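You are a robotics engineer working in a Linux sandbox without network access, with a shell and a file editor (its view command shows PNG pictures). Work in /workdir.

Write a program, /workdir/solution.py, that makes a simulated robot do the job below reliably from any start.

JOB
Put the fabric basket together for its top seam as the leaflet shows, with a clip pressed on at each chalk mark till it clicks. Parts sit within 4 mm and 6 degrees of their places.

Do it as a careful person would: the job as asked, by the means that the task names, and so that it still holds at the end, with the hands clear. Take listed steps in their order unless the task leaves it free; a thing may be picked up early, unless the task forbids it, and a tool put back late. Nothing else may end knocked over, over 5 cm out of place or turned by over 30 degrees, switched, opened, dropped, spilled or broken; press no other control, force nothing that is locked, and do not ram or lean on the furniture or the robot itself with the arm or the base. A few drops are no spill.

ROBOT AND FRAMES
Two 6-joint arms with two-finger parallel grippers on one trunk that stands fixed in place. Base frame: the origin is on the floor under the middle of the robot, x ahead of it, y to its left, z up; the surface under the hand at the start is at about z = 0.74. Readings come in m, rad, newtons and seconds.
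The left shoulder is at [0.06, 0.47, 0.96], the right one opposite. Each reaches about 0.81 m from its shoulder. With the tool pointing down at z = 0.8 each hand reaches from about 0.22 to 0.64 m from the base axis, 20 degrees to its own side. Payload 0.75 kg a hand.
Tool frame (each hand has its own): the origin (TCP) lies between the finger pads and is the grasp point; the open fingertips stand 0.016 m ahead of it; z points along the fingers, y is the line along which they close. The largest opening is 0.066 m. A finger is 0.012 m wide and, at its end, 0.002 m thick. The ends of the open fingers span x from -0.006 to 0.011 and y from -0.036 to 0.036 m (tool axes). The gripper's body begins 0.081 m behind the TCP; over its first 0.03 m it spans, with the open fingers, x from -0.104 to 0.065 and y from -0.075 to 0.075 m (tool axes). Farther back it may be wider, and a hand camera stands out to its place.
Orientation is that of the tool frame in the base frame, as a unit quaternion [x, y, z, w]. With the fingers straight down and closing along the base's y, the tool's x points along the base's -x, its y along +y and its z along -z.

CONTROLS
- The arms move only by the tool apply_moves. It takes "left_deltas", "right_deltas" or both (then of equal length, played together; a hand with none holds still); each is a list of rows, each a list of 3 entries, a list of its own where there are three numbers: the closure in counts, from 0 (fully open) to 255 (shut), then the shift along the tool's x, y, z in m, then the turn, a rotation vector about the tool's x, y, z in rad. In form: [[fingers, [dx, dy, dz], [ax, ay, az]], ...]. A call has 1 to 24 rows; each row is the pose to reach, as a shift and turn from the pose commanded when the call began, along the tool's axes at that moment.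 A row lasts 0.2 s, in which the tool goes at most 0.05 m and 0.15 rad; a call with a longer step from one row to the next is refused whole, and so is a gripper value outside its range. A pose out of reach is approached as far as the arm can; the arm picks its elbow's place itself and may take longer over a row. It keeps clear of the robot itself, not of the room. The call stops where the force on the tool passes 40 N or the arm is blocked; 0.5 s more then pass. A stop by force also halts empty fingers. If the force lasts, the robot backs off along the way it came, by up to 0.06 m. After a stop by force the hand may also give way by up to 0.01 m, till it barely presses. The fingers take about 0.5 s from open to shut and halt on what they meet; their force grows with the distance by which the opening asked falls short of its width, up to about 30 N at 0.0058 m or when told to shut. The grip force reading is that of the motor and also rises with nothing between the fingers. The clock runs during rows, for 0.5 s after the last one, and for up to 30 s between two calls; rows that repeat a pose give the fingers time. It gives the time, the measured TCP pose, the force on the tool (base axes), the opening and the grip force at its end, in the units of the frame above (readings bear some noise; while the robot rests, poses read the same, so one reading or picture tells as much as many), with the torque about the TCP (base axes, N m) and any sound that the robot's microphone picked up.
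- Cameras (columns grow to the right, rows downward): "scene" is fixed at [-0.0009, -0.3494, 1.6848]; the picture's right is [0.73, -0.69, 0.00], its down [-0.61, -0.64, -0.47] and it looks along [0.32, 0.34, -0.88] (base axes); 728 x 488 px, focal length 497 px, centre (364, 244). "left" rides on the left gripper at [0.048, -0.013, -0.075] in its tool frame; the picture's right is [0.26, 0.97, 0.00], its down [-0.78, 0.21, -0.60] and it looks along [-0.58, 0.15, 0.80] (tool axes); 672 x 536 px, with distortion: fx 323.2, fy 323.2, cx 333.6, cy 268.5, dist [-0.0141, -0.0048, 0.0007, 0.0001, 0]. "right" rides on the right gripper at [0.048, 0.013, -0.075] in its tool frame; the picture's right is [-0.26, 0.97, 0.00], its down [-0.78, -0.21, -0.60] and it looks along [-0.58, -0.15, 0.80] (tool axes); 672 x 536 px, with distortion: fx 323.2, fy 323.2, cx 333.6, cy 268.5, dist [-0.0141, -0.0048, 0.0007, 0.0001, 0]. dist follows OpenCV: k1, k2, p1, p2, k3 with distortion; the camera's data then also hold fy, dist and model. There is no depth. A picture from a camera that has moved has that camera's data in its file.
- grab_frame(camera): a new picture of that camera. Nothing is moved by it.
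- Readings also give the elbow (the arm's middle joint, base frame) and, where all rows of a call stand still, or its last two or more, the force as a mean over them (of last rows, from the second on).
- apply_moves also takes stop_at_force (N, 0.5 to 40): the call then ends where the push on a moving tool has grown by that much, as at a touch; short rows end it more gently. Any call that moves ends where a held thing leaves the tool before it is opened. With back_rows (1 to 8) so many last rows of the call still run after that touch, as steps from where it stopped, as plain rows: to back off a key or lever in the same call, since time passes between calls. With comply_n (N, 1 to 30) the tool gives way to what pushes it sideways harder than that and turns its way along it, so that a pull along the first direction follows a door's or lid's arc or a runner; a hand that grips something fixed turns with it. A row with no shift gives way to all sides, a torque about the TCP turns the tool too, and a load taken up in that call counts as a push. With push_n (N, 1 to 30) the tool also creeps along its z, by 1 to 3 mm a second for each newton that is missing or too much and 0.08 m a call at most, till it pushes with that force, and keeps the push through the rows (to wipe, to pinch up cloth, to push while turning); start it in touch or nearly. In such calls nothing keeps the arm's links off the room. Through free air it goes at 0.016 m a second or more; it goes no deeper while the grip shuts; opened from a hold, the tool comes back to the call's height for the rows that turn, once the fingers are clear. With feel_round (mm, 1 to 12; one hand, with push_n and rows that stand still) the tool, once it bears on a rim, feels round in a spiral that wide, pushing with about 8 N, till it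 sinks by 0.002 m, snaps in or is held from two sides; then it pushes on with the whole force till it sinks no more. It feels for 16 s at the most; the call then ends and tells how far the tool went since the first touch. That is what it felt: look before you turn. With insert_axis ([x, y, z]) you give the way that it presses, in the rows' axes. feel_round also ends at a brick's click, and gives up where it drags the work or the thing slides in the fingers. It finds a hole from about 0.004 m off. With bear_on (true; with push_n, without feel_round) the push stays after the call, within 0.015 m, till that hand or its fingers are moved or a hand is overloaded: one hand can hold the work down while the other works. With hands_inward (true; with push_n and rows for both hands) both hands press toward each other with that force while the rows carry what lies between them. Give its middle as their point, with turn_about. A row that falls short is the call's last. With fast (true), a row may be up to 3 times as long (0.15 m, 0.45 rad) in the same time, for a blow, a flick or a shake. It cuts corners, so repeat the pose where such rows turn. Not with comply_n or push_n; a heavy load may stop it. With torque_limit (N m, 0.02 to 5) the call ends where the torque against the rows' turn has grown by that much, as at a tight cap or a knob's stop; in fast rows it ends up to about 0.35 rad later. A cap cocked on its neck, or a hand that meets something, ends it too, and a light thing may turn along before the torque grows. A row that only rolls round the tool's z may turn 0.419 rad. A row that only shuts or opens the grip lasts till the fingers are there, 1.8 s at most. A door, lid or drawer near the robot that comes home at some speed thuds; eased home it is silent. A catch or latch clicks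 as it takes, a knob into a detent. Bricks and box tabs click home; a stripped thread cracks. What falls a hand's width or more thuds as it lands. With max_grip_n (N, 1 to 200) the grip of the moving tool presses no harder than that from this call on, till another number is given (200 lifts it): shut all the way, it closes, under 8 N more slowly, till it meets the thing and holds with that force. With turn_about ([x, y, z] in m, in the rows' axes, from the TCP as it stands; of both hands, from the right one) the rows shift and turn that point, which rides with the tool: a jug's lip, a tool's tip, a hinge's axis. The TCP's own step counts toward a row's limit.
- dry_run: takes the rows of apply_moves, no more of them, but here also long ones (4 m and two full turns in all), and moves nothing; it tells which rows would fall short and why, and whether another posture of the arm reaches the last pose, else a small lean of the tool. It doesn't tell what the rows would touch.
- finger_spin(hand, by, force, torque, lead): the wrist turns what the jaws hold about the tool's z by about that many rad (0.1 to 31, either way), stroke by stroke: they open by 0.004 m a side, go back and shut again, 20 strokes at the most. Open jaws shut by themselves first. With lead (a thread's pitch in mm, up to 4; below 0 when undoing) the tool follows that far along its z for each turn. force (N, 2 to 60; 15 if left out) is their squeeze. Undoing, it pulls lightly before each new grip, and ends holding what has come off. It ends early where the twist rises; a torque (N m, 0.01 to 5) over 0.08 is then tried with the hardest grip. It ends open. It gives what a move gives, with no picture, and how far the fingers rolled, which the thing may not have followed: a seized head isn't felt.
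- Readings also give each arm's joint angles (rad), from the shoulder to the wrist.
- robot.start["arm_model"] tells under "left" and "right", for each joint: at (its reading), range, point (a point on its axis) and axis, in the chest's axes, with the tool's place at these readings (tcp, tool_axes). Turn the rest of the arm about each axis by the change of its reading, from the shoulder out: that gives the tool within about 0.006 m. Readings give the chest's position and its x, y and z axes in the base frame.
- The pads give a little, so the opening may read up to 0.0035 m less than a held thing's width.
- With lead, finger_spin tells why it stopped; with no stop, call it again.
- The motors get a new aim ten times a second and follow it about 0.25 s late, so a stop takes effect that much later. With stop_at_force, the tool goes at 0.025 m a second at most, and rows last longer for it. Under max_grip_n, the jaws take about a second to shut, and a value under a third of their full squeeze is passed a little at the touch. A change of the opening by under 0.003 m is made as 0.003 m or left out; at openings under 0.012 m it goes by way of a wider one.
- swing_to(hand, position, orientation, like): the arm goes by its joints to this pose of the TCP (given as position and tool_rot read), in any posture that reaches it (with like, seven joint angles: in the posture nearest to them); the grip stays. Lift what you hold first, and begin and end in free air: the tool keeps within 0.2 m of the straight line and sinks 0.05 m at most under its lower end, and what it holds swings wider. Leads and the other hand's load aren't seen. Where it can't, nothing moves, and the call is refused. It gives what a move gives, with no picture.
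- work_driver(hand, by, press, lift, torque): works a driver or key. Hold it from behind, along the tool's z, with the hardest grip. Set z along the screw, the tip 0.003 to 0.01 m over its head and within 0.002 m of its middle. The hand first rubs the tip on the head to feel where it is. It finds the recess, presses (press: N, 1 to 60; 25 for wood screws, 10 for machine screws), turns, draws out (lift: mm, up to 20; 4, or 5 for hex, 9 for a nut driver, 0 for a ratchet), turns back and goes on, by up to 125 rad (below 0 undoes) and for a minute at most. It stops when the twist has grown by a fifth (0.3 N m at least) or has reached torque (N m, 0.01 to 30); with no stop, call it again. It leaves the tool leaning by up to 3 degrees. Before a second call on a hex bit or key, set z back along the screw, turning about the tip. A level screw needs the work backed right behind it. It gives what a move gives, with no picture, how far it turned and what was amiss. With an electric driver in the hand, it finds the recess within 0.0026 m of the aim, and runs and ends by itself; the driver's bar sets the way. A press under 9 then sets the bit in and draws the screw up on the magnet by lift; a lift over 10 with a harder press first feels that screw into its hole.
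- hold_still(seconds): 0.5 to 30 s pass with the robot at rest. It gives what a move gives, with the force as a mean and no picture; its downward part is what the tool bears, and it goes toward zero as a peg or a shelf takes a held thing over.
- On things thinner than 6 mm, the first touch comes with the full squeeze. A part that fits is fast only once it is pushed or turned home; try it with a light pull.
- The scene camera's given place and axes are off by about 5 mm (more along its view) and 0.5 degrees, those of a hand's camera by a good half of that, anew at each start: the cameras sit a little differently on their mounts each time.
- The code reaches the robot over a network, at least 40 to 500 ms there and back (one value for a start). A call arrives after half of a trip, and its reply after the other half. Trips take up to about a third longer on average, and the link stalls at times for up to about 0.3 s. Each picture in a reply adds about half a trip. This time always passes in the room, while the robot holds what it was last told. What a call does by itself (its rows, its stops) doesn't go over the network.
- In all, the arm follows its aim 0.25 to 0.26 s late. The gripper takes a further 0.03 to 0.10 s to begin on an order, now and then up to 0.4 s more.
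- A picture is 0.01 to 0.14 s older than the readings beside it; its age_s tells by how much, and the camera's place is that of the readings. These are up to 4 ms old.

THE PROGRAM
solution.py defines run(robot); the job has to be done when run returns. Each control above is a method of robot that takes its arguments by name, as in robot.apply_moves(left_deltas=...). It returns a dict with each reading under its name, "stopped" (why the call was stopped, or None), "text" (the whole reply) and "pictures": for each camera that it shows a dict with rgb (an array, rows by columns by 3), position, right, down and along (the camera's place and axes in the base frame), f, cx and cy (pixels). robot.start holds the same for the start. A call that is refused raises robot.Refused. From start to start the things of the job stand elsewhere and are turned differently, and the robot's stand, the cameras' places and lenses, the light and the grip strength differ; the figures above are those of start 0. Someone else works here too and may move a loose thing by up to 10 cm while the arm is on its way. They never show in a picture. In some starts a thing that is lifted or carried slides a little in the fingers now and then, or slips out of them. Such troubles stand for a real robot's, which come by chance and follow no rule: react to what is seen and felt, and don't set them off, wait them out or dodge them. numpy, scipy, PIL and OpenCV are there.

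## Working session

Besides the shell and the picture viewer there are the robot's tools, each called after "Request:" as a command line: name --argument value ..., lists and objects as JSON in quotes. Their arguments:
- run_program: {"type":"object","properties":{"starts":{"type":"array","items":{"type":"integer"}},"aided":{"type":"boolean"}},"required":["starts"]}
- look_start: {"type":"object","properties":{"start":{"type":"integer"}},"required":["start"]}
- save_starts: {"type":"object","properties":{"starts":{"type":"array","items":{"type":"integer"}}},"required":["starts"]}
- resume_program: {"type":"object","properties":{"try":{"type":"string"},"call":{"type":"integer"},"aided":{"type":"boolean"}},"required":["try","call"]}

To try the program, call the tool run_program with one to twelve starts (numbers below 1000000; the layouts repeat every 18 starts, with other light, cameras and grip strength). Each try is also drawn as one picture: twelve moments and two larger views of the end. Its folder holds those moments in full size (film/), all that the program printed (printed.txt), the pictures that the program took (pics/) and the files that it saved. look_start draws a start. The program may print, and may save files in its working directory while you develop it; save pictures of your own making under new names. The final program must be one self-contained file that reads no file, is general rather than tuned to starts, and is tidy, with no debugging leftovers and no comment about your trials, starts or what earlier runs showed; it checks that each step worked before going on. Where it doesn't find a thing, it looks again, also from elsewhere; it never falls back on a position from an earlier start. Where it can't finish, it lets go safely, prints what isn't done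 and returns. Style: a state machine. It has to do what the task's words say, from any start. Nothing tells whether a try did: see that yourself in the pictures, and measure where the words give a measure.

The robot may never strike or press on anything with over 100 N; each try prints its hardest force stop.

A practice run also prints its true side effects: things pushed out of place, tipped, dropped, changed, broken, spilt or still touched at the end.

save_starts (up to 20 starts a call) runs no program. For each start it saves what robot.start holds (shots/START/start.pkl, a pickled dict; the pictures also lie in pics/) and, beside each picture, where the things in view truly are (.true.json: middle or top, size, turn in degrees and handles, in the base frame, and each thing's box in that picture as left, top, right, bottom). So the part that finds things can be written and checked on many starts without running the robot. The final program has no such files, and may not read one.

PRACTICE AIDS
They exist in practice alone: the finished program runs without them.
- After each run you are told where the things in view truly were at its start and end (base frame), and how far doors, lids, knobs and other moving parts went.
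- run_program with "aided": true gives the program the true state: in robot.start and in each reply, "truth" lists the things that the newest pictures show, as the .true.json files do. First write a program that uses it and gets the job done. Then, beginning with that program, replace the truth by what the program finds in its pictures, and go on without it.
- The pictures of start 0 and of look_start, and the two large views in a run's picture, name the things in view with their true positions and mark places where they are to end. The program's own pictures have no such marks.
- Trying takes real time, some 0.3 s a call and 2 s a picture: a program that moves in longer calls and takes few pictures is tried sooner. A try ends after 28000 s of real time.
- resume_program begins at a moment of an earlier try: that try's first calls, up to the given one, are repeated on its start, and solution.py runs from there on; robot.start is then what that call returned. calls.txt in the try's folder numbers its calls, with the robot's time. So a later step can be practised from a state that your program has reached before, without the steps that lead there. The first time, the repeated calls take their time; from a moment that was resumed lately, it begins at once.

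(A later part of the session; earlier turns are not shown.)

Request:
run_program --starts '[93,92,96,97,98,99,100,101,103,105,107,111]' --aided true

```text
start 93: the program ran to its end; ended at 1400 s after 655 calls; force stops 0; side effects: none; picture: runs/042_start93/film.png
truly, at the start (base frame, m): basket shell middle [0.44, 0.083, 0.79], turned -84.0 degrees; striped lining middle [0.49, 0.365, 0.796], turned -94.0 degrees; base pad middle [0.301, 0.312, 0.765], turned -103.0 degrees; long stiffener middle [0.523, -0.148, 0.794], turned -90.0 degrees; short stiffener middle [0.522, -0.3, 0.777], turned -90.0 degrees; basket handle middle [0.419, -0.138, 0.8], turned -90.0 degrees; long stiffener middle [0.473, -0.148, 0.794], turned -90.0 degrees; short stiffener middle [0.472, -0.3, 0.777], turned -90.0 degrees; basket handle middle [0.419, -0.282, 0.8], turned -90.0 degrees; binding clip middle [0.433, -0.039, 0.747], turned -86.0 degrees; binding clip middle [0.376, -0.163, 0.764], turned 92.0 degrees; binding clip middle [0.359, -0.24, 0.769], turned -90.0 degrees; binding clip middle [0.393, -0.305, 0.764], turned -20.0 degrees; binding clip middle [0.296, -0.015, 0.747], turned 164.0 degrees; binding clip middle [0.325, -0.196, 0.764], turned 14.0 degrees; binding clip middle [0.279, -0.213, 0.764], turned -127.0 degrees
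truly, at the end (base frame, m): basket shell middle [0.459, -0.466, 0.79], turned -1.0 degrees; striped lining middle [0.458, -0.466, 0.792], turned -1.0 degrees; base pad middle [0.457, -0.465, 0.765], turned 179.0 degrees; long stiffener middle [0.458, -0.531, 0.79], turned 179.0 degrees; short stiffener middle [0.368, -0.464, 0.773], turned -91.0 degrees; basket handle middle [0.369, -0.464, 0.854], turned -91.0 degrees; long stiffener middle [0.46, -0.401, 0.79], turned -1.0 degrees; basket handle middle [0.549, -0.466, 0.854], turned -91.0 degrees; binding clip middle [0.48, -0.402, 0.838], turned 178.0 degrees; binding clip middle [0.396, -0.4, 0.838], turned 0.0 degrees; binding clip middle [0.479, -0.532, 0.838], turned 179.0 degrees; binding clip middle [0.395, -0.531, 0.838], turned 179.0 degrees; binding clip middle [0.522, -0.402, 0.838], turned -1.0 degrees; binding clip middle [0.521, -0.532, 0.838], turned -1.0 degrees; binding clip middle [0.438, -0.401, 0.838], turned 179.0 degrees; binding clip middle [0.437, -0.531, 0.838], turned 179.0 degrees
Setback in take_clip: there is no clip at this spot

start 92: the program ran to its end; ended at 1408 s after 635 calls; force stops 0; side effects: none; picture: runs/042_start92/film.png
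truly, at the start (base frame, m): basket shell middle [0.48, 0.038, 0.79], turned -73.0 degrees; striped lining middle [0.566, 0.418, 0.796], turned 138.0 degrees; base pad middle [0.379, 0.324, 0.765], turned -88.0 degrees; long stiffener middle [0.573, -0.198, 0.794], turned -90.0 degrees; short stiffener middle [0.572, -0.35, 0.777], turned -90.0 degrees; basket handle middle [0.469, -0.188, 0.8], turned -90.0 degrees; long stiffener middle [0.523, -0.198, 0.794], turned -90.0 degrees; short stiffener middle [0.522, -0.35, 0.777], turned -90.0 degrees; basket handle middle [0.469, -0.332, 0.8], turned -90.0 degrees; binding clip middle [0.38, -0.143, 0.764], turned -95.0 degrees; binding clip middle [0.409, -0.23, 0.769], turned -90.0 degrees; binding clip middle [0.409, -0.29, 0.769], turned -90.0 degrees; binding clip middle [0.375, -0.361, 0.764], turned 151.0 degrees; binding clip middle [0.322, -0.127, 0.764], turned 158.0 degrees; binding clip middle [0.319, -0.228, 0.764], turned -168.0 degrees; binding clip middle [0.292, -0.294, 0.749], turned -92.0 degrees
truly, at the end (base frame, m): basket shell middle [0.456, -0.525, 0.79], turned 1.0 degrees; striped lining middle [0.456, -0.524, 0.792], turned -179.0 degrees; base pad middle [0.456, -0.524, 0.765], turned -179.0 degrees; long stiffener middle [0.456, -0.59, 0.79], turned -179.0 degrees; short stiffener middle [0.366, -0.526, 0.773], turned -89.0 degrees; basket handle middle [0.366, -0.525, 0.854], turned -89.0 degrees; long stiffener middle [0.455, -0.459, 0.79], turned 1.0 degrees; basket handle middle [0.547, -0.522, 0.854], turned -89.0 degrees; binding clip middle [0.434, -0.46, 0.838], turned -179.0 degrees; binding clip middle [0.52, -0.589, 0.838], turned -179.0 degrees; binding clip middle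 [0.436, -0.59, 0.838], turned 1.0 degrees; binding clip middle [0.394, -0.591, 0.838], turned -180.0 degrees; binding clip middle [0.476, -0.459, 0.838], turned -180.0 degrees; binding clip middle [0.392, -0.46, 0.838], turned -179.0 degrees; binding clip middle [0.478, -0.589, 0.838], turned 1.0 degrees; binding clip middle [0.518, -0.459, 0.838], turned 1.0 degrees
Setback in take_clip: the grip has missed

start 96: the program ran to its end; ended at 1596 s after 717 calls; force stops 0; side effects: none; picture: runs/042_start96/film.png
truly, at the start (base frame, m): basket shell middle [0.507, 0.08, 0.79], turned -90.0 degrees; striped lining middle [0.583, 0.353, 0.796], turned -88.0 degrees; base pad middle [0.415, 0.32, 0.765], turned -88.0 degrees; long stiffener middle [0.623, -0.148, 0.794], turned -90.0 degrees; short stiffener middle [0.622, -0.3, 0.777], turned -90.0 degrees; basket handle middle [0.519, -0.138, 0.8], turned -90.0 degrees; long stiffener middle [0.573, -0.148, 0.794], turned -90.0 degrees; short stiffener middle [0.572, -0.3, 0.777], turned -90.0 degrees; basket handle middle [0.519, -0.282, 0.8], turned -90.0 degrees; binding clip middle [0.51, -0.043, 0.756], turned -77.0 degrees; binding clip middle [0.48, -0.132, 0.764], turned -98.0 degrees; binding clip middle [0.459, -0.24, 0.769], turned -90.0 degrees; binding clip middle [0.436, -0.31, 0.764], turned 20.0 degrees; binding clip middle [0.43, -0.019, 0.748], turned 3.0 degrees; binding clip middle [0.343, -0.172, 0.749], turned -60.0 degrees; binding clip middle [0.366, -0.219, 0.764], turned 135.0 degrees
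truly, at the end (base frame, m): basket shell middle [0.442, -0.469, 0.79], turned 178.0 degrees; striped lining middle [0.441, -0.469, 0.792], turned 178.0 degrees; base pad middle [0.441, -0.468, 0.765], turned 178.0 degrees; long stiffener middle [0.439, -0.534, 0.79], turned -2.0 degrees; short stiffener middle [0.351, -0.467, 0.773], turned -92.0 degrees; basket handle middle [0.351, -0.466, 0.854], turned 88.0 degrees; long stiffener middle [0.444, -0.404, 0.79], turned -2.0 degrees; basket handle middle [0.53, -0.473, 0.854], turned -92.0 degrees; binding clip middle [0.507, -0.406, 0.838], turned 178.0 degrees; binding clip middle [0.423, -0.403, 0.838], turned 179.0 degrees; binding clip middle [0.46, -0.535, 0.838], turned 178.0 degrees; binding clip middle [0.376, -0.532, 0.838], turned -2.0 degrees; binding clip middle [0.465, -0.405, 0.838], turned -3.0 degrees; binding clip middle [0.381, -0.402, 0.838], turned 178.0 degrees; binding clip middle [0.502, -0.536, 0.838], turned 178.0 degrees; binding clip middle [0.418, -0.533, 0.838], turned -2.0 degrees
Setback in lower_sheet: it does not go in
Setback in press_clip: the clip has not clicked
Setback in press_clip: the clip has not clicked

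start 97: the program ran to its end; ended at 1305 s after 544 calls; force stops 0; side effects: none; picture: runs/042_start97/film.png
truly, at the start (base frame, m): basket shell middle [0.428, 0.07, 0.79], turned -85.0 degrees; striped lining middle [0.475, 0.358, 0.796], turned -97.0 degrees; base pad middle [0.326, 0.375, 0.765], turned -97.0 degrees; long stiffener middle [0.523, -0.148, 0.794], turned -90.0 degrees; short stiffener middle [0.522, -0.3, 0.777], turned -90.0 degrees; basket handle middle [0.419, -0.138, 0.8], turned -90.0 degrees; long stiffener middle [0.473, -0.148, 0.794], turned -90.0 degrees; short stiffener middle [0.472, -0.3, 0.777], turned -90.0 degrees; basket handle middle [0.419, -0.282, 0.8], turned -90.0 degrees; binding clip middle [0.359, -0.12, 0.769], turned -90.0 degrees; binding clip middle [0.338, -0.159, 0.764], turned -159.0 degrees; binding clip middle [0.359, -0.24, 0.769], turned -90.0 degrees; binding clip middle [0.327, -0.346, 0.764], turned -47.0 degrees; binding clip middle [0.299, -0.12, 0.769], turned -90.0 degrees; binding clip middle [0.277, -0.205, 0.764], turned 118.0 degrees; binding clip middle [0.299, -0.24, 0.769], turned -90.0 degrees
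truly, at the end (base frame, m): basket shell middle [0.48, -0.469, 0.79], turned -2.0 degrees; striped lining middle [0.481, -0.469, 0.792], turned 178.0 degrees; base pad middle [0.481, -0.468, 0.765], turned 178.0 degrees; long stiffener middle [0.479, -0.534, 0.79], turned 178.0 degrees; short stiffener middle [0.391, -0.466, 0.773], turned -92.0 degrees; basket handle middle [0.392, -0.465, 0.854], turned -92.0 degrees; long stiffener middle [0.483, -0.404, 0.79], turned -2.0 degrees; basket handle middle [0.571, -0.472, 0.854], turned -92.0 degrees; binding clip middle [0.504, -0.405, 0.838], turned 178.0 degrees; binding clip middle [0.462, -0.404, 0.838], turned -2.0 degrees; binding clip middle [0.499, -0.535, 0.838], turned -2.0 degrees; binding clip middle [0.457, -0.534, 0.838], turned 178.0 degrees; binding clip middle [0.546, -0.406, 0.838], turned 178.0 degrees; binding clip middle [0.42, -0.402, 0.838], turned -2.0 degrees; binding clip middle [0.541, -0.537, 0.838], turned 179.0 degrees; binding clip middle [0.415, -0.532, 0.838], turned -2.0 degrees

start 98: the program ran to its end; ended at 1090 s after 567 calls; force stops 0; side effects: none; picture: runs/042_start98/film.png
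truly, at the start (base frame, m): basket shell middle [0.435, 0.094, 0.79], turned -72.0 degrees; striped lining middle [0.519, 0.454, 0.796], turned 77.0 degrees; base pad middle [0.331, 0.37, 0.765], turned -90.0 degrees; long stiffener middle [0.521, -0.148, 0.794], turned -90.0 degrees; short stiffener middle [0.522, -0.3, 0.777], turned -90.0 degrees; basket handle middle [0.419, -0.138, 0.8], turned -90.0 degrees; long stiffener middle [0.471, -0.148, 0.794], turned -90.0 degrees; short stiffener middle [0.472, -0.3, 0.777], turned -90.0 degrees; basket handle middle [0.419, -0.282, 0.8], turned -90.0 degrees; binding clip middle [0.379, -0.068, 0.764], turned 139.0 degrees; binding clip middle [0.343, -0.174, 0.764], turned 75.0 degrees; binding clip middle [0.359, -0.24, 0.769], turned -90.0 degrees; binding clip middle [0.393, -0.342, 0.764], turned 18.0 degrees; binding clip middle [0.248, -0.077, 0.756], turned -175.0 degrees; binding clip middle [0.282, -0.139, 0.764], turned -35.0 degrees; binding clip middle [0.282, -0.3, 0.764], turned -69.0 degrees
truly, at the end (base frame, m): basket shell middle [0.475, -0.465, 0.79], turned -1.0 degrees; striped lining middle [0.475, -0.465, 0.792], turned 179.0 degrees; base pad middle [0.475, -0.466, 0.765], turned 178.0 degrees; long stiffener middle [0.474, -0.53, 0.79], turned 179.0 degrees; basket handle middle [0.385, -0.462, 0.854], turned -91.0 degrees; long stiffener middle [0.478, -0.4, 0.79], turned -1.0 degrees; basket handle middle [0.567, -0.467, 0.854], turned -91.0 degrees; binding clip middle [0.498, -0.4, 0.838], turned -1.0 degrees; binding clip middle [0.414, -0.398, 0.838], turned -1.0 degrees; binding clip middle [0.495, -0.53, 0.838], turned 179.0 degrees; binding clip middle [0.411, -0.528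, 0.838], turned -2.0 degrees; binding clip middle [0.54, -0.401, 0.838], turned 178.0 degrees; binding clip middle [0.456, -0.399, 0.838], turned 178.0 degrees; binding clip middle [0.537, -0.531, 0.838], turned -1.0 degrees; binding clip middle [0.453, -0.529, 0.838], turned 179.0 degrees; basket parts board middle [0.407, 0.37, 0.744], turned -90.0 degrees

start 99: the program ran to its end; ended at 979 s after 536 calls; force stops 0; side effects: none; picture: runs/042_start99/film.png
truly, at the start (base frame, m): basket shell middle [0.463, 0.027, 0.79], turned -116.0 degrees; striped lining middle [0.518, 0.317, 0.796], turned -95.0 degrees; base pad middle [0.369, 0.329, 0.765], turned -95.0 degrees; long stiffener middle [0.573, -0.198, 0.794], turned -90.0 degrees; short stiffener middle [0.572, -0.35, 0.777], turned -90.0 degrees; basket handle middle [0.469, -0.188, 0.8], turned -90.0 degrees; long stiffener middle [0.523, -0.198, 0.794], turned -90.0 degrees; short stiffener middle [0.522, -0.35, 0.777], turned -90.0 degrees; basket handle middle [0.469, -0.332, 0.8], turned -90.0 degrees; binding clip middle [0.443, -0.162, 0.764], turned 172.0 degrees; binding clip middle [0.39, -0.253, 0.764], turned -162.0 degrees; binding clip middle [0.409, -0.29, 0.769], turned -90.0 degrees; binding clip middle [0.394, -0.359, 0.764], turned -43.0 degrees; binding clip middle [0.291, -0.162, 0.756], turned -22.0 degrees; binding clip middle [0.299, -0.273, 0.756], turned 156.0 degrees; binding clip middle [0.368, -0.319, 0.764], turned -168.0 degrees
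truly, at the end (base frame, m): basket shell middle [0.442, -0.518, 0.79], turned 179.0 degrees; striped lining middle [0.442, -0.517, 0.792], turned 179.0 degrees; base pad middle [0.44, -0.518, 0.765], turned -1.0 degrees; long stiffener middle [0.441, -0.583, 0.79], turned 179.0 degrees; short stiffener middle [0.351, -0.515, 0.773], turned -92.0 degrees; basket handle middle [0.353, -0.514, 0.854], turned -91.0 degrees; long stiffener middle [0.444, -0.453, 0.79], turned -1.0 degrees; basket handle middle [0.533, -0.519, 0.854], turned -91.0 degrees; binding clip middle [0.464, -0.453, 0.838], turned 179.0 degrees; binding clip middle [0.38, -0.451, 0.838], turned 178.0 degrees; binding clip middle [0.503, -0.584, 0.838], turned -1.0 degrees; binding clip middle [0.419, -0.582, 0.838], turned 179.0 degrees; binding clip middle [0.506, -0.454, 0.838], turned -2.0 degrees; binding clip middle [0.422, -0.452, 0.838], turned 178.0 degrees; binding clip middle [0.461, -0.583, 0.838], turned 178.0 degrees; binding clip middle [0.377, -0.581, 0.838], turned -1.0 degrees

start 100: the program ran to its end; ended at 991 s after 515 calls; force stops 0; side effects: none; picture: runs/042_start100/film.png
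truly, at the start (base frame, m): basket shell middle [0.45, 0.068, 0.79], turned -91.0 degrees; striped lining middle [0.532, 0.357, 0.796], turned -90.0 degrees; base pad middle [0.382, 0.355, 0.765], turned -90.0 degrees; long stiffener middle [0.573, -0.148, 0.794], turned -90.0 degrees; short stiffener middle [0.572, -0.3, 0.777], turned -90.0 degrees; basket handle middle [0.469, -0.138, 0.8], turned -90.0 degrees; long stiffener middle [0.523, -0.148, 0.794], turned -90.0 degrees; short stiffener middle [0.522, -0.3, 0.777], turned -90.0 degrees; basket handle middle [0.469, -0.282, 0.8], turned -90.0 degrees; binding clip middle [0.443, -0.105, 0.764], turned -166.0 degrees; binding clip middle [0.433, -0.154, 0.764], turned 112.0 degrees; binding clip middle [0.409, -0.24, 0.769], turned -90.0 degrees; binding clip middle [0.395, -0.345, 0.764], turned 13.0 degrees; binding clip middle [0.344, -0.072, 0.764], turned 3.0 degrees; binding clip middle [0.285, -0.149, 0.756], turned 101.0 degrees; binding clip middle [0.291, -0.276, 0.756], turned -72.0 degrees
truly, at the end (base frame, m): basket shell middle [0.449, -0.469, 0.79], turned 1.0 degrees; striped lining middle [0.449, -0.468, 0.792], turned 1.0 degrees; base pad middle [0.448, -0.468, 0.765], turned 1.0 degrees; long stiffener middle [0.45, -0.533, 0.79], turned 0.0 degrees; short stiffener middle [0.359, -0.468, 0.773], turned -90.0 degrees; basket handle middle [0.358, -0.47, 0.854], turned -90.0 degrees; long stiffener middle [0.449, -0.403, 0.79], turned -180.0 degrees; basket handle middle [0.538, -0.467, 0.854], turned -89.0 degrees; binding clip middle [0.469, -0.403, 0.838], turned -180.0 degrees; binding clip middle [0.385, -0.404, 0.838], turned -180.0 degrees; binding clip middle [0.47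, -0.534, 0.838], turned 0.0 degrees; binding clip middle [0.386, -0.534, 0.838], turned 1.0 degrees; binding clip middle [0.511, -0.403, 0.838], turned 1.0 degrees; binding clip middle [0.427, -0.404, 0.838], turned 1.0 degrees; binding clip middle [0.512, -0.533, 0.838], turned -179.0 degrees; binding clip middle [0.428, -0.534, 0.838], turned 0.0 degrees

start 101: the program ran to its end; ended at 959 s after 504 calls; force stops 0; side effects: none; picture: runs/042_start101/film.png
truly, at the start (base frame, m): basket shell middle [0.435, 0.081, 0.79], turned -88.0 degrees; striped lining middle [0.471, 0.411, 0.796], turned -95.0 degrees; base pad middle [0.319, 0.368, 0.765], turned -90.0 degrees; long stiffener middle [0.523, -0.148, 0.794], turned -90.0 degrees; short stiffener middle [0.522, -0.3, 0.777], turned -90.0 degrees; basket handle middle [0.419, -0.138, 0.8], turned -90.0 degrees; long stiffener middle [0.473, -0.148, 0.794], turned -90.0 degrees; short stiffener middle [0.472, -0.3, 0.777], turned -90.0 degrees; basket handle middle [0.419, -0.282, 0.8], turned -90.0 degrees; binding clip middle [0.393, -0.052, 0.756], turned -82.0 degrees; binding clip middle [0.334, -0.207, 0.764], turned 109.0 degrees; binding clip middle [0.359, -0.24, 0.769], turned -90.0 degrees; binding clip middle [0.314, -0.275, 0.764], turned -136.0 degrees; binding clip middle [0.268, -0.043, 0.756], turned 0.0 degrees; binding clip middle [0.283, -0.175, 0.764], turned 117.0 degrees; binding clip middle [0.278, -0.237, 0.764], turned 10.0 degrees
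truly, at the end (base frame, m): basket shell middle [0.451, -0.469, 0.79], turned 178.0 degrees; striped lining middle [0.451, -0.469, 0.792], turned 178.0 degrees; base pad middle [0.452, -0.469, 0.765], turned -2.0 degrees; long stiffener middle [0.449, -0.534, 0.79], turned 178.0 degrees; short stiffener middle [0.361, -0.467, 0.773], turned -92.0 degrees; basket handle middle [0.362, -0.465, 0.854], turned -92.0 degrees; long stiffener middle [0.453, -0.404, 0.79], turned -2.0 degrees; basket handle middle [0.542, -0.471, 0.854], turned -92.0 degrees; binding clip middle [0.474, -0.405, 0.838], turned 178.0 degrees; binding clip middle [0.39, -0.402, 0.838], turned -2.0 degrees; binding clip middle [0.428, -0.534, 0.838], turned 178.0 degrees; binding clip middle [0.516, -0.406, 0.838], turned -2.0 degrees; binding clip middle [0.432, -0.404, 0.838], turned 178.0 degrees; binding clip middle [0.512, -0.537, 0.838], turned -2.0 degrees; binding clip middle [0.47, -0.535, 0.838], turned 178.0 degrees; basket parts board middle [0.395, 0.368, 0.744], turned -90.0 degrees

start 103: the program ran to its end; ended at 1524 s after 731 calls; force stops 0; side effects: none; picture: runs/042_start103/film.png
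truly, at the start (base frame, m): basket shell middle [0.445, 0.053, 0.79], turned -98.0 degrees; striped lining middle [0.557, 0.411, 0.796], turned 9.0 degrees; base pad middle [0.373, 0.385, 0.765], turned -96.0 degrees; long stiffener middle [0.573, -0.198, 0.794], turned -90.0 degrees; short stiffener middle [0.572, -0.35, 0.777], turned -90.0 degrees; basket handle middle [0.469, -0.188, 0.8], turned -90.0 degrees; long stiffener middle [0.523, -0.198, 0.794], turned -90.0 degrees; short stiffener middle [0.522, -0.35, 0.777], turned -90.0 degrees; basket handle middle [0.469, -0.332, 0.8], turned -90.0 degrees; binding clip middle [0.372, -0.136, 0.764], turned 142.0 degrees; binding clip middle [0.436, -0.202, 0.764], turned -77.0 degrees; binding clip middle [0.409, -0.29, 0.769], turned -90.0 degrees; binding clip middle [0.349, -0.443, 0.747], turned -76.0 degrees; binding clip middle [0.328, -0.127, 0.764], turned -141.0 degrees; binding clip middle [0.325, -0.242, 0.764], turned 32.0 degrees; binding clip middle [0.288, -0.312, 0.749], turned -86.0 degrees
truly, at the end (base frame, m): basket shell middle [0.515, -0.522, 0.79], turned 178.0 degrees; striped lining middle [0.515, -0.522, 0.792], turned 178.0 degrees; base pad middle [0.513, -0.522, 0.765], turned -2.0 degrees; long stiffener middle [0.512, -0.587, 0.79], turned 178.0 degrees; short stiffener middle [0.425, -0.519, 0.773], turned -92.0 degrees; basket handle middle [0.424, -0.519, 0.854], turned -92.0 degrees; long stiffener middle [0.518, -0.457, 0.79], turned -2.0 degrees; basket handle middle [0.606, -0.525, 0.854], turned -92.0 degrees; binding clip middle [0.538, -0.458, 0.838], turned -3.0 degrees; binding clip middle [0.454, -0.454, 0.838], turned 178.0 degrees; binding clip middle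 [0.533, -0.588, 0.838], turned -3.0 degrees; binding clip middle [0.449, -0.584, 0.838], turned -2.0 degrees; binding clip middle [0.58, -0.459, 0.838], turned 177.0 degrees; binding clip middle [0.496, -0.456, 0.838], turned -2.0 degrees; binding clip middle [0.575, -0.589, 0.838], turned 178.0 degrees; binding clip middle [0.491, -0.586, 0.838], turned 178.0 degrees
Setback in press_clip: the clip does not come over its mark

start 105: the program ran to its end; ended at 1322 s after 616 calls; force stops 0; side effects: none; picture: runs/042_start105/film.png
truly, at the start (base frame, m): basket shell middle [0.437, 0.062, 0.79], turned -99.0 degrees; striped lining middle [0.485, 0.391, 0.796], turned -91.0 degrees; base pad middle [0.317, 0.342, 0.765], turned 108.0 degrees; long stiffener middle [0.523, -0.148, 0.794], turned -90.0 degrees; short stiffener middle [0.522, -0.3, 0.777], turned -90.0 degrees; basket handle middle [0.419, -0.138, 0.8], turned -90.0 degrees; long stiffener middle [0.473, -0.148, 0.794], turned -90.0 degrees; short stiffener middle [0.472, -0.3, 0.777], turned -90.0 degrees; basket handle middle [0.419, -0.282, 0.8], turned -90.0 degrees; binding clip middle [0.347, -0.031, 0.756], turned 130.0 degrees; binding clip middle [0.342, -0.139, 0.764], turned 77.0 degrees; binding clip middle [0.359, -0.24, 0.769], turned -90.0 degrees; binding clip middle [0.392, -0.294, 0.764], turned -153.0 degrees; binding clip middle [0.238, -0.062, 0.756], turned 3.0 degrees; binding clip middle [0.236, -0.134, 0.756], turned 114.0 degrees; binding clip middle [0.283, -0.183, 0.764], turned -125.0 degrees
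truly, at the end (base frame, m): basket shell middle [0.453, -0.468, 0.79], turned 179.0 degrees; striped lining middle [0.453, -0.468, 0.792], turned -1.0 degrees; base pad middle [0.452, -0.469, 0.765], turned 179.0 degrees; long stiffener middle [0.452, -0.533, 0.79], turned 179.0 degrees; short stiffener middle [0.363, -0.465, 0.773], turned -91.0 degrees; basket handle middle [0.362, -0.465, 0.854], turned -91.0 degrees; long stiffener middle [0.454, -0.403, 0.79], turned -1.0 degrees; basket handle middle [0.543, -0.469, 0.854], turned -91.0 degrees; binding clip middle [0.476, -0.404, 0.838], turned -1.0 degrees; binding clip middle [0.392, -0.402, 0.838], turned 179.0 degrees; binding clip middle [0.473, -0.534, 0.838], turned 178.0 degrees; binding clip middle [0.389, -0.532, 0.838], turned 178.0 degrees; binding clip middle [0.518, -0.404, 0.838], turned -1.0 degrees; binding clip middle [0.434, -0.403, 0.838], turned 179.0 degrees; binding clip middle [0.515, -0.535, 0.838], turned 179.0 degrees; binding clip middle [0.431, -0.533, 0.838], turned 179.0 degrees
Setback in lower_sheet: it does not go in

start 107: the program ran to its end; ended at 1259 s after 615 calls; force stops 0; side effects: none; picture: runs/042_start107/film.png
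truly, at the start (base frame, m): basket shell middle [0.485, 0.047, 0.79], turned -86.0 degrees; striped lining middle [0.562, 0.321, 0.796], turned -86.0 degrees; base pad middle [0.381, 0.315, 0.765], turned -88.0 degrees; long stiffener middle [0.573, -0.198, 0.794], turned -90.0 degrees; short stiffener middle [0.572, -0.35, 0.777], turned -90.0 degrees; basket handle middle [0.469, -0.188, 0.8], turned -90.0 degrees; long stiffener middle [0.523, -0.198, 0.794], turned -90.0 degrees; short stiffener middle [0.522, -0.35, 0.777], turned -90.0 degrees; basket handle middle [0.469, -0.332, 0.8], turned -90.0 degrees; binding clip middle [0.423, -0.09, 0.756], turned -5.0 degrees; binding clip middle [0.409, -0.23, 0.769], turned -90.0 degrees; binding clip middle [0.409, -0.29, 0.769], turned -90.0 degrees; binding clip middle [0.409, -0.35, 0.769], turned -90.0 degrees; binding clip middle [0.332, -0.121, 0.764], turned -142.0 degrees; binding clip middle [0.39, -0.161, 0.764], turned 41.0 degrees; binding clip middle [0.286, -0.263, 0.747], turned 120.0 degrees
truly, at the end (base frame, m): basket shell middle [0.446, -0.518, 0.79], turned 0.0 degrees; striped lining middle [0.446, -0.517, 0.792], turned 0.0 degrees; base pad middle [0.447, -0.518, 0.765], turned 0.0 degrees; long stiffener middle [0.446, -0.583, 0.79], turned 180.0 degrees; short stiffener middle [0.356, -0.517, 0.773], turned -91.0 degrees; basket handle middle [0.355, -0.518, 0.854], turned -91.0 degrees; long stiffener middle [0.448, -0.453, 0.79], turned -1.0 degrees; basket handle middle [0.535, -0.517, 0.854], turned -90.0 degrees; binding clip middle [0.51, -0.453, 0.838], turned -1.0 degrees; binding clip middle [0.384, -0.452, 0.838], turned 179.0 degrees; binding clip middle [0.425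, -0.583, 0.838], turned 179.0 degrees; binding clip middle [0.468, -0.453, 0.838], turned -1.0 degrees; binding clip middle [0.426, -0.452, 0.838], turned -1.0 degrees; binding clip middle [0.509, -0.583, 0.838], turned -1.0 degrees; binding clip middle [0.467, -0.583, 0.838], turned 179.0 degrees; basket parts board middle [0.457, 0.318, 0.744], turned -88.0 degrees

start 111: the program ran to its end; ended at 1360 s after 632 calls; force stops 0; side effects: none; picture: runs/042_start111/film.png
truly, at the start (base frame, m): basket shell middle [0.44, 0.083, 0.79], turned -84.0 degrees; striped lining middle [0.49, 0.365, 0.796], turned -94.0 degrees; base pad middle [0.301, 0.312, 0.765], turned -103.0 degrees; long stiffener middle [0.523, -0.148, 0.794], turned -90.0 degrees; short stiffener middle [0.522, -0.3, 0.777], turned -90.0 degrees; basket handle middle [0.419, -0.138, 0.8], turned -90.0 degrees; long stiffener middle [0.473, -0.148, 0.794], turned -90.0 degrees; short stiffener middle [0.472, -0.3, 0.777], turned -90.0 degrees; basket handle middle [0.419, -0.282, 0.8], turned -90.0 degrees; binding clip middle [0.433, -0.039, 0.747], turned -86.0 degrees; binding clip middle [0.376, -0.163, 0.764], turned 92.0 degrees; binding clip middle [0.359, -0.24, 0.769], turned -90.0 degrees; binding clip middle [0.393, -0.305, 0.764], turned -20.0 degrees; binding clip middle [0.296, -0.015, 0.747], turned 164.0 degrees; binding clip middle [0.325, -0.196, 0.764], turned 14.0 degrees; binding clip middle [0.279, -0.213, 0.764], turned -127.0 degrees
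truly, at the end (base frame, m): basket shell middle [0.456, -0.465, 0.79], turned -1.0 degrees; striped lining middle [0.456, -0.465, 0.792], turned -1.0 degrees; base pad middle [0.456, -0.463, 0.765], turned 179.0 degrees; long stiffener middle [0.455, -0.529, 0.79], turned 179.0 degrees; basket handle middle [0.365, -0.462, 0.854], turned -91.0 degrees; long stiffener middle [0.459, -0.4, 0.79], turned -1.0 degrees; basket handle middle [0.545, -0.466, 0.854], turned -91.0 degrees; binding clip middle [0.479, -0.4, 0.838], turned 178.0 degrees; binding clip middle [0.437, -0.399, 0.838], turned -1.0 degrees; binding clip middle [0.476, -0.53, 0.838], turned 179.0 degrees; binding clip middle [0.392, -0.529, 0.838], turned 178.0 degrees; binding clip middle [0.521, -0.401, 0.838], turned -1.0 degrees; binding clip middle [0.518, -0.531, 0.838], turned -2.0 degrees; binding clip middle [0.395, -0.398, 0.838], turned -1.0 degrees; binding clip middle [0.434, -0.53, 0.838], turned -1.0 degrees; basket parts board middle [0.416, 0.371, 0.744], turned -94.0 degrees
Setback in check_insert: the pad sat too high
Setback in lower_sheet: it does not go in
```

View /workdir/runs/042_start101/film.png

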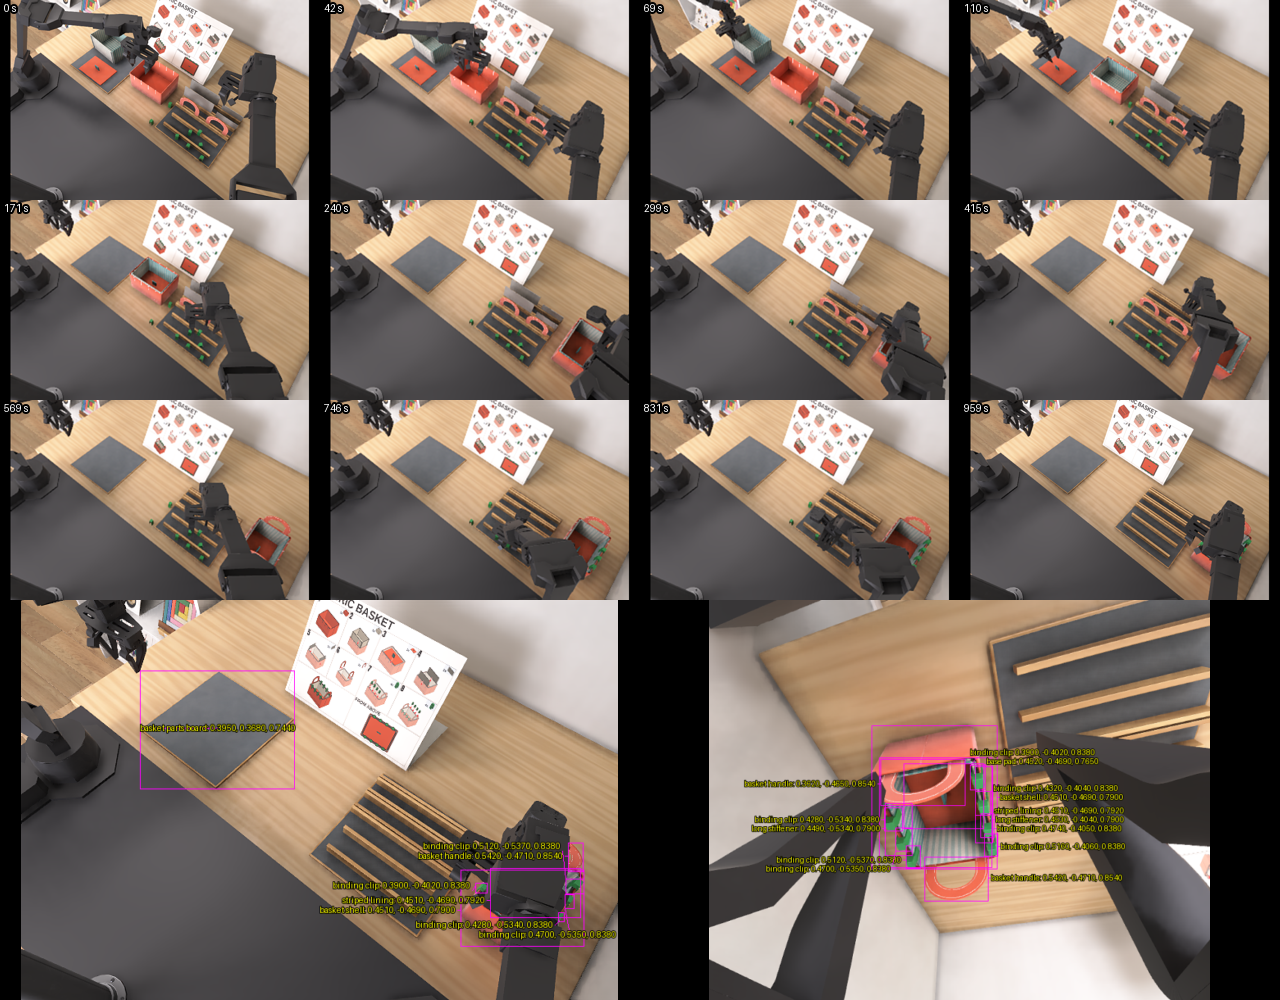

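```bash
cd /workdir; grep -n "def tell" -A14 solution.py | head -40; grep -c . runs/042_start101/log.txt; grep -n "SETBACK" runs/042_*/log.txt
```

```text
2115:def tell(*names):
2116-    for t in DEV['truth']:
2117-        if any(n in t['name'] for n in names): log('   TRUE', t['name'], t['centre'], t['yaw'], t['tilt'], t['foot_top_z'])
2118-def true_clip(pose):
2119-    c=[t for t in DEV['truth'] if 'clip' in t['name']]
2120-    if not c: return ''
2121-    t=min(c,key=lambda t:np.linalg.norm(t['centre']-pose([0,0,0.0165]))); return f"true {t['tilt']} {np.round((t['centre']-pose([0,0,0.0165]))*1000)}"
2122-def freeze(x):
2123-    if isinstance(x, Scene) and DEV.get('in_scene'): return ('@s',)
2124-    for k, v in globals().items():
2125-        if v is x and k.isupper() and not isinstance(x, (int, float, str, bool, type(None), tuple, np.ndarray)): return ('@g', k)
2126-    if isinstance(x, Counting): return ('@r',)
2127-    if isinstance(x, Shot): return None
2128-    if type(x) is dict: return ('@d', [(freeze(k), freeze(v)) for k, v in x.items()])
2129-    if type(x) in (list, tuple): return ('@l' if type(x) is list else '@t', [freeze(v) for v in x])
516
runs/042_start103/log.txt:537:[516] SETBACK in press_clip: the clip does not come over its mark
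runs/042_start105/log.txt:306:[289] SETBACK in lower_sheet: it does not go in
runs/042_start111/log.txt:73:[73] SETBACK in check_insert: the pad sat too high
runs/042_start111/log.txt:278:[270] SETBACK in lower_sheet: it does not go in
runs/042_start92/log.txt:356:[344] SETBACK in take_clip: the grip has missed
runs/042_start93/log.txt:548:[557] SETBACK in take_clip: there is no clip at this spot
runs/042_start96/log.txt:183:[198] SETBACK in lower_sheet: it does not go in
runs/042_start96/log.txt:653:[672] SETBACK in press_clip: the clip has not clicked
runs/042_start96/log.txt:668:[683] SETBACK in press_clip: the clip has not clicked
```

```bash
cd /workdir; cat dev/l.sh; for x in "105 272 300" "111 255 280" "96 182 210"; do set -- $x; echo "== $1"; W=150 dev/l.sh 042_start$1 $2 $3 'stroke'; done; ls v | head -30
```

```text
#!/bin/bash
# l.sh RUN A B [grep -v pattern]
awk -v a=$2 -v b=$3 '{n=substr($1,2)+0} n>=a && n<=b' /workdir/runs/$1/log.txt | grep -v "${4:-stroke}" | sed 's/  */ /g; s/\[ /[/g' | cut -c1-${W:-150}
== 105
[272] basket 0.84 144 [-1.84 -0.42 -0.15] rot [-0.1 -0.04 -0.24]
[272] check 0.73 74 [1.47 0.01 2.62] rot [0.43 -0.38 0.01]
[272] TRUE basket shell [0.452, -0.469, 0.79] 179.0 0 [0.74, 0.84]
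[272] TRUE long stiffener [0.451, -0.533, 0.79] 179.0 0 [0.744, 0.836]
[272] TRUE short stiffener [0.362, -0.466, 0.773] -91.0 0 [0.744, 0.802]
[272] TRUE basket handle [0.418, -0.138, 0.8] -90.0 0 [0.748, 0.852]
[272] TRUE long stiffener [0.453, -0.404, 0.79] -2.0 0 [0.744, 0.836]
[272] TRUE short stiffener [0.542, -0.471, 0.773] -91.0 1 [0.744, 0.802]
[272] TRUE basket handle [0.542, -0.47, 0.854] -92.0 1 [0.802, 0.906]
[272] STATE take_sheet t=561
[274] rack 0.98 221 [-1.17 0.92 0.28] rot [0.13 0.32 -0.09]
[274] sheet 0.72 91 [0.46 -0.15 0.68] rot [0.19 -0. 0.13]
[279] grasp [16. 0. 98.44] rot [180. -0. 0.] [0.34 1.48 -3.47] rot [-0.12 0.26 0.02] 0.0014
[280] lifted [-1.22 -0.14 -3.92] [0. 0.2 -3.6]
[280] STATE put_sheet t=581
[282] basket 0.98 196 [1.41 -0.9 -0.12] rot [-0.02 -0.11 0.3 ]
[282] in hand 1.00 60 [-0.16 -0.47 0.32] rot [-0.3 -0.09 0.06]
[284] in hand 0.85 50 [-0.7 0.9 -0.44] rot [0.42 0.16 -0.08]
[284] gap 0.81 139 [-0.25 -0.25 0. ]
[288] gap 0.78 58 [0.25 -0. 0. ]
[288] miss [3.74 0.3 -2.87]
[288] STATE lower_sheet t=596
[289] sink [2.04 0.24 4.79] [1.32 -10.42 0.72] [-1. -1.3 14.5]
[289] SETBACK in lower_sheet: it does not go in
[289] STATE recover t=599
[291] STATE put_sheet t=602
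[293] basket 0.97 197 [0.12 0.26 0.29] rot [0.03 -0.18 0.03]
[293] in hand 1.00 61 [1.01 -0.83 0.09] rot [-0.43 -0.41 0.05]
[296] in hand 0.90 54 [-0.66 0.8 -0.33] rot [0.35 0.17 -0.08]
[296] gap 0.80 132 [-0.5 -0.25 0. ]
[298] gap 0.78 54 [0. 0. 0.]
[298] miss [3.27 0.22 -2.89]
[298] STATE lower_sheet t=612
[299] sink [0.49 -0.62 -0.25] [-0.93 3.59 0.27] [0.9 0.3 2.8]
== 111
[259] grasp [16. 0. 98.44] rot [180. -0. 0.] [0.36 0.4 -0.4 ] rot [-0.16 0.02 -0.12] 0.0012
[260] lifted [-0.54 -0.01 -2.8 ] [-0.3 0.2 -5. ]
[260] STATE put_sheet t=557
[262] basket 0.78 234 [1.18 0.24 0.44] rot [0. -0.24 -0.8 ]
[262] in hand 0.90 60 [0.21 -0.65 0.4 ] rot [-0.37 0.09 0.01]
[265] in hand 1.00 67 [0.16 -0.25 1.06] rot [-0.17 -0.18 0.14]
[265] gap 0.85 216 [0.75 1.25 0. ]
[269] gap 0.85 118 [0.25 -0. 0. ]
[269] miss [2.68 0.2 -3.28]
[269] STATE lower_sheet t=573
[270] sink [1.68 0.25 4.44] [0.82 -7.88 -0.89] [7. -0.1 13.9]
[270] SETBACK in lower_sheet: it does not go in
[270] STATE recover t=575
[271] STATE put_sheet t=577
[273] basket 0.79 229 [0.31 -1.09 0.17] rot [-0.15 -0.24 -0.03]
[273] in hand 1.00 66 [0.13 -0.08 0.37] rot [-0.07 -0.22 0.1 ]
[275] in hand 1.00 66 [0.06 -0.1 0.15] rot [-0.04 -0.12 0.09]
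[275] gap 0.83 216 [0.5 0. 0. ]
[277] gap 0.85 121 [0.5 0. 0. ]
[277] miss [3.97 0.09 -3.67]
[277] STATE lower_sheet t=585
[278] sink [-0.07 -0.92 -0.56] [0.88 1.47 -3.27] [1.1 -0.2 3.1]
[280] step 0.002 0 [0.92 -0.55 0.63] [0. -0.7 4.2]
== 96
[186] grasp [-50. 0. 89.] rot [-171.67 0. -54.13] [1.87 0.45 -2.21] rot [-0.01 0.08 -0.19] 0.0012
[187] lifted [-0.08 0.11 -9.29] [8.5 2.1 -4.4]
[187] STATE put_sheet t=448
[190] basket 0.93 123 [2.5 1.81 -1. ] rot [-0.03 -0.13 -0.14]
[190] in hand 1.00 62 [-1.5 -0.25 -1.03] rot [-0.06 0.79 -0.13]
[192] in hand 1.00 62 [-0.64 0.04 -0.68] rot [0.05 0.31 0.04]
[192] gap 0.78 132 [-0.25 -0.5 0. ]
[197] gap 0.35 0 [0.25 -1.75 0. ]
[197] miss [1.79 -0.43 -3.55]
[197] STATE lower_sheet t=469
[198] sink [0.5 1.38 3.21] [4.14 -2.05 -0.41] [3.2 0.4 7.1]
[198] SETBACK in lower_sheet: it does not go in
[198] STATE recover t=472
[200] STATE put_sheet t=475
[202] basket 0.89 124 [-0.12 -0.19 -1.17] rot [0.06 -0.19 0.06]
[202] in hand 1.00 62 [0.55 -0.02 0.66] rot [-0.06 -0.27 0.01]
[207] in hand 0.97 60 [-0.18 0.03 -0.38] rot [0.06 0.1 0.01]
[207] gap 0.79 136 [0.25 -0. 0. ]
[209] gap 0.00 0 [0. 0. 0.]
[209] miss [3.15 0.04 -3.77]
[209] STATE lower_sheet t=492
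[210] sink [-0.31 -0.11 -0.05] [2. -0.21 -3.83] [1.8 -0.6 2.8]
a.png
b.png
c.png
m0.png
m1.png
m2.png
```

```bash
cd /workdir; for x in "93 535 575" "92 330 372" "96 655 700" "103 500 535"; do set -- $x; echo "== $1"; W=170 dev/l.sh 042_start$1 $2 $3 'stroke\|basket 0'; done
```

```text
== 93
[538] pinpoint 0.78 [-0.24 -1.08 -2.82]
[538] before [349.03 44.06 738.28] yaw 96.0 lean [0. 0.] 0.84
[540] grasp [-4.38 0. 41.18] rot [179.83 -0. 7.85] [-0.81 0.81 -0.33] rot [-0.12 -0.18 0.14] 0.0106
[541] STATE press_clip t=1146
[543] in hand 0.84 39 [0.31 0.13 0.76] rot [-0.06 -0.01 -0.02] tilt 1 true 1 [4. -2. 1.]
[543] miss [2.97 2.39 40.62] rot [0.63 -0.7 -0.44]
[546] in hand 0.84 39 [0.09 0.18 0.03] rot [-0.09 -0. -0.03] tilt 0 true 0 [4. -3. 1.]
[546] miss [-1.27 0.87 21.27] rot [0.09 0.39 -0.22]
[547] sink [-0.09 0.58 -0.14] [-1.83 -6.7 -2.27] [1.8 -0.6 3.1]
[548] down [-0.07 0.52 -0.45] [0.7 0.1 2.9]
[549] ## None snap
[549] press 14 [-0.27 0.12 -1.82] [0.2 -0.8 14.2] snap
[552] STATE take_clip t=1167
[557] match [('on its side', 87, 0, 0.43), ('on its side', -90, 0, 0.37), ('on its side', -84, 0, 0.35), ('on its side', 80, 0, 0.46), ('on its side', 98, 0, 0.36), ('on 
[557] clip on its side [286.87 -17.09 740. ] yaw 79.5 lean [0. 0.] 0.46 [-7.41 -1.71 0. ]
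[557] SETBACK in take_clip: there is no clip at this spot
[557] STATE recover t=1177
[560] STATE take_clip t=1182
[560] STATE find_clips t=1182
[563] locate rack 0 1.00 300 [396.87 -210.09 740.17] yaw -0.4 lean [0.45 -0.15]
[565] spots []
[567] spots [[375.0, 6.0]]
[569] spots [[375.0, 6.0]]
[571] spots [[375.0, 6.0]]
[573] spots [[375.0, 6.0]]
[575] spots [[375.0, 6.0]]
== 92
[330] spots [[303.0, -303.0], [322.0, -224.0], [316.0, -421.0], [375.0, -359.0], [414.0, -220.0], [413.0, -282.0], [323.0, -125.0], [381.0, -142.0], [414.0, -240.0]]
[330] STATE take_clip t=708
[335] match [('upright', 42, 0, 0.88), ('upright', 39, 0, 0.87), ('upright', 51, 0, 0.83), ('upright', 134, 0, 0.63), ('on its head', 45, 0, 0.66), ('upright', 24, 0, 0.7
[335] clip upright [313.4 -421.89 740. ] yaw 42.0 lean [0. 0.] 0.88 [-3.01 1.11 0. ]
[335] grip [8.29 0. 39.51] rot [0. -160. 0.] 20 20
[340] pinpoint 0.94 [1.03 -0. -5.01]
[340] before [317.43 -421.39 734.99] yaw 42.0 lean [0. 0.] 0.86
[343] grasp [8.29 0. 39.51] rot [0. -160. 0.] [0.84 -0.22 -0.79] rot [0.12 -0.02 -0.02] 0.0147
[344] SETBACK in take_clip: the grip has missed
[344] STATE recover t=741
[346] STATE take_clip t=744
[351] match [('upright', 149, 8, 0.91), ('upright', 144, 8, 0.9), ('upright', 156, 8, 0.87), ('upright', 129, 8, 0.81), ('upright', 58, 8, 0.73), ('upright', -9, 8, 0.76)
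[351] clip upright [371.35 -359.09 748. ] yaw 148.5 lean [0. 0.] 0.91 [-0.52 0.49 0. ]
[351] grip [1.59 -0. 41.7 ] rot [-0. 175. 0.] 5 5
[355] pinpoint 0.82 [1.04 -1.03 1.74]
[355] before [370.61 -359.34 748.43] yaw 148.5 lean [0. 0.] 0.86
[358] grasp [1.59 -0. 41.7 ] rot [-0. 175. 0.] [0.8 -0.09 -0.76] rot [0.03 -0.04 0.4 ] 0.0109
[359] STATE press_clip t=774
[364] in hand 0.87 45 [0.35 -0.54 0.02] rot [-0.2 -0. 0. ] tilt 0 true 1 [-3. -4. -0.]
[364] miss [10.22 -5.27 41.48] rot [-0.55 0.33 -0.01]
[368] in hand 0.84 51 [0.25 -0.32 0.01] rot [-0.09 -0. 0.02] tilt 0 true 0 [-4. -4. -0.]
[368] miss [0.77 1.26 24.85] rot [0.11 -0.15 -0.16]
[370] in hand 0.85 50 [0.26 -0.39 0.01] rot [-0.25 -0. -0. ] tilt 0 true 0 [-3. -4. 0.]
[370] miss [-0.65 0.55 23.5 ] rot [-0.14 0.12 -0.09]
[371] sink [0.39 0.59 -0.54] [-1.16 5.9 0.35] [1.1 0.2 2.9]
[372] down [0.9 0.39 1.32] [-0.6 -0.6 7.5]
== 96
[656] grasp [-7.04 0. 40.18] rot [178.46 -0. 23.49] [0.12 1.62 -5.01] rot [-0.5 0.02 -0.04] 0.0108
[657] STATE press_clip t=1467
[659] in hand 0.85 16 [0.06 -0.4 -0.01] rot [-0.11 0.01 0. ] tilt 0 true 1 [-1. -11. -1.]
[659] miss [-0.4 3.37 42.29] rot [0.35 -0.38 -0.1 ]
[662] in hand 0.85 20 [0.12 -0.53 -0.01] rot [-0.15 0.01 -0. ] tilt 0 true 1 [-1. -10. -3.]
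[662] miss [-0.17 -1.39 22.64] rot [-0.02 -0.24 0.24]
[666] in hand 0.84 20 [0.13 -0.57 -0.01] rot [-0.17 0.01 -0.01] tilt 0 true 1 [-1. -10. -3.]
[666] miss [0.76 0.1 23.86] rot [-0.3 0.22 -0.05]
[667] sink [-0.31 0.43 -0.39] [-0.73 -3.76 2.4 ] [-1.4 0.3 2.1]
[668] down [1.52 1.61 8.68] [0.7 1.3 14.2]
[669] press 14 [2.08 1.69 6.74] [1.3 1.5 23.9] 
[670] press 21 [2.17 1.68 6.14] [0.6 1. 28.5] 
[671] press 27 [2. 1.67 4.65] [-3.8 0.3 31.9] 
[672] SETBACK in press_clip: the clip has not clicked
[672] STATE recover t=1498
[673] STATE press_clip t=1500
[675] in hand 0.85 18 [0.1 -0.47 -0.01] rot [-0.13 0.01 -0.01] tilt 1 true 0 [-2. -11. -2.]
[675] miss [1.41 -0.96 43.29] rot [0.84 0.14 1.19]
[677] in hand 0.85 20 [0.14 -0.55 -0.01] rot [-0.16 0.01 -0.01] tilt 1 true 1 [-1. -10. -2.]
[677] miss [-0.76 -0.61 24.38] rot [-0.03 0.17 0.16]
[678] sink [-0.76 0.16 0.81] [-0.09 -2.95 0.94] [1.1 0.2 3.3]
[679] down [2.11 0.93 9.11] [1.3 0.3 15. ]
[680] press 14 [2.78 1.21 8.08] [0.9 0.7 26.1] 
[681] press 21 [2.94 1.61 7.45] [-3. -0.6 28.1] 
[682] press 27 [3.06 1.4 6.76] [0. 0.7 35.2] 
[683] SETBACK in press_clip: the clip has not clicked
[683] STATE recover t=1517
[684] STATE press_clip t=1519
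[684] STATE rest_clip t=1519
[684] rest [425.8 -10.59 739.91] yaw 30.0 lean [0. 0.] 15
[689] down [-0.53 -0.47 0.95] [0.7 1.1 2.5]
[691] STATE take_clip t=1540
[697] match [('upright', 34, 0, 0.86), ('upright', 36, 0, 0.86), ('upright', 51, 0, 0.74), ('upright', 24, 0, 0.83), ('on its head', 27, 0, 0.73), ('upright', 68, 0, 0.67
[697] clip upright [427.87 -11.73 740. ] yaw 34.5 lean [0. 0.] 0.86 [1.58 -3.64 0. ]
[697] grip [1.59 0. 41.7 ] rot [-0. 175. -0.] 5 5
== 103
[503] in hand 0.84 38 [-0. -0.88 -0.01] rot [-0.38 0.01 -0.03] tilt 0 true 1 [-2. -24. -1.]
[503] miss [0.31 -1.52 23.07] rot [0.03 -0.08 0.02]
[507] in hand 0.84 27 [-0.15 -0.73 -0. ] rot [-0.32 0.01 -0.01] tilt 0 true 1 [-2. -24. -2.]
[507] miss [-0.04 -1.78 21.14] rot [0.03 -0.09 -0.05]
[511] in hand 0.84 34 [-0.18 -0.32 -0.02] rot [-0.05 0.01 0.02] tilt 0 true 1 [-2. -23. -2.]
[511] miss [0.36 1.64 24.11] rot [0.16 0.15 0.06]
[515] in hand 0.84 32 [-0.2 -0.28 -0.02] rot [-0.03 0.01 0.02] tilt 0 true 1 [-3. -23. -2.]
[515] miss [-0.9 1.77 22.6 ] rot [0.21 0.14 -0.07]
[516] SETBACK in press_clip: the clip does not come over its mark
[516] STATE recover t=1072
[518] STATE press_clip t=1074
[520] in hand 0.87 36 [-0.13 -0.58 -0.01] rot [-0.29 0.01 0. ] tilt 0 true 2 [-2. -24. -1.]
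[520] miss [0.27 -1.42 41.67] rot [-0.49 0.04 0.01]
[524] in hand 0.84 32 [-0.17 -0.33 -0.02] rot [-0.04 0.01 0.02] tilt 1 true 1 [-3. -23. -2.]
[524] miss [-0.41 0.63 24.73] rot [0.64 0.1 0.06]
[525] sink [0.48 0.54 1.87] [1.67 2.11 0.29] [1.4 1.2 1.8]
[526] down [1.76 -0.11 4.24] [-2. 0.5 9.1]
[527] ## None snap
[527] press 14 [1.47 -0.32 2.42] [0.5 -0.3 19.6] snap
[530] STATE take_clip t=1094
```

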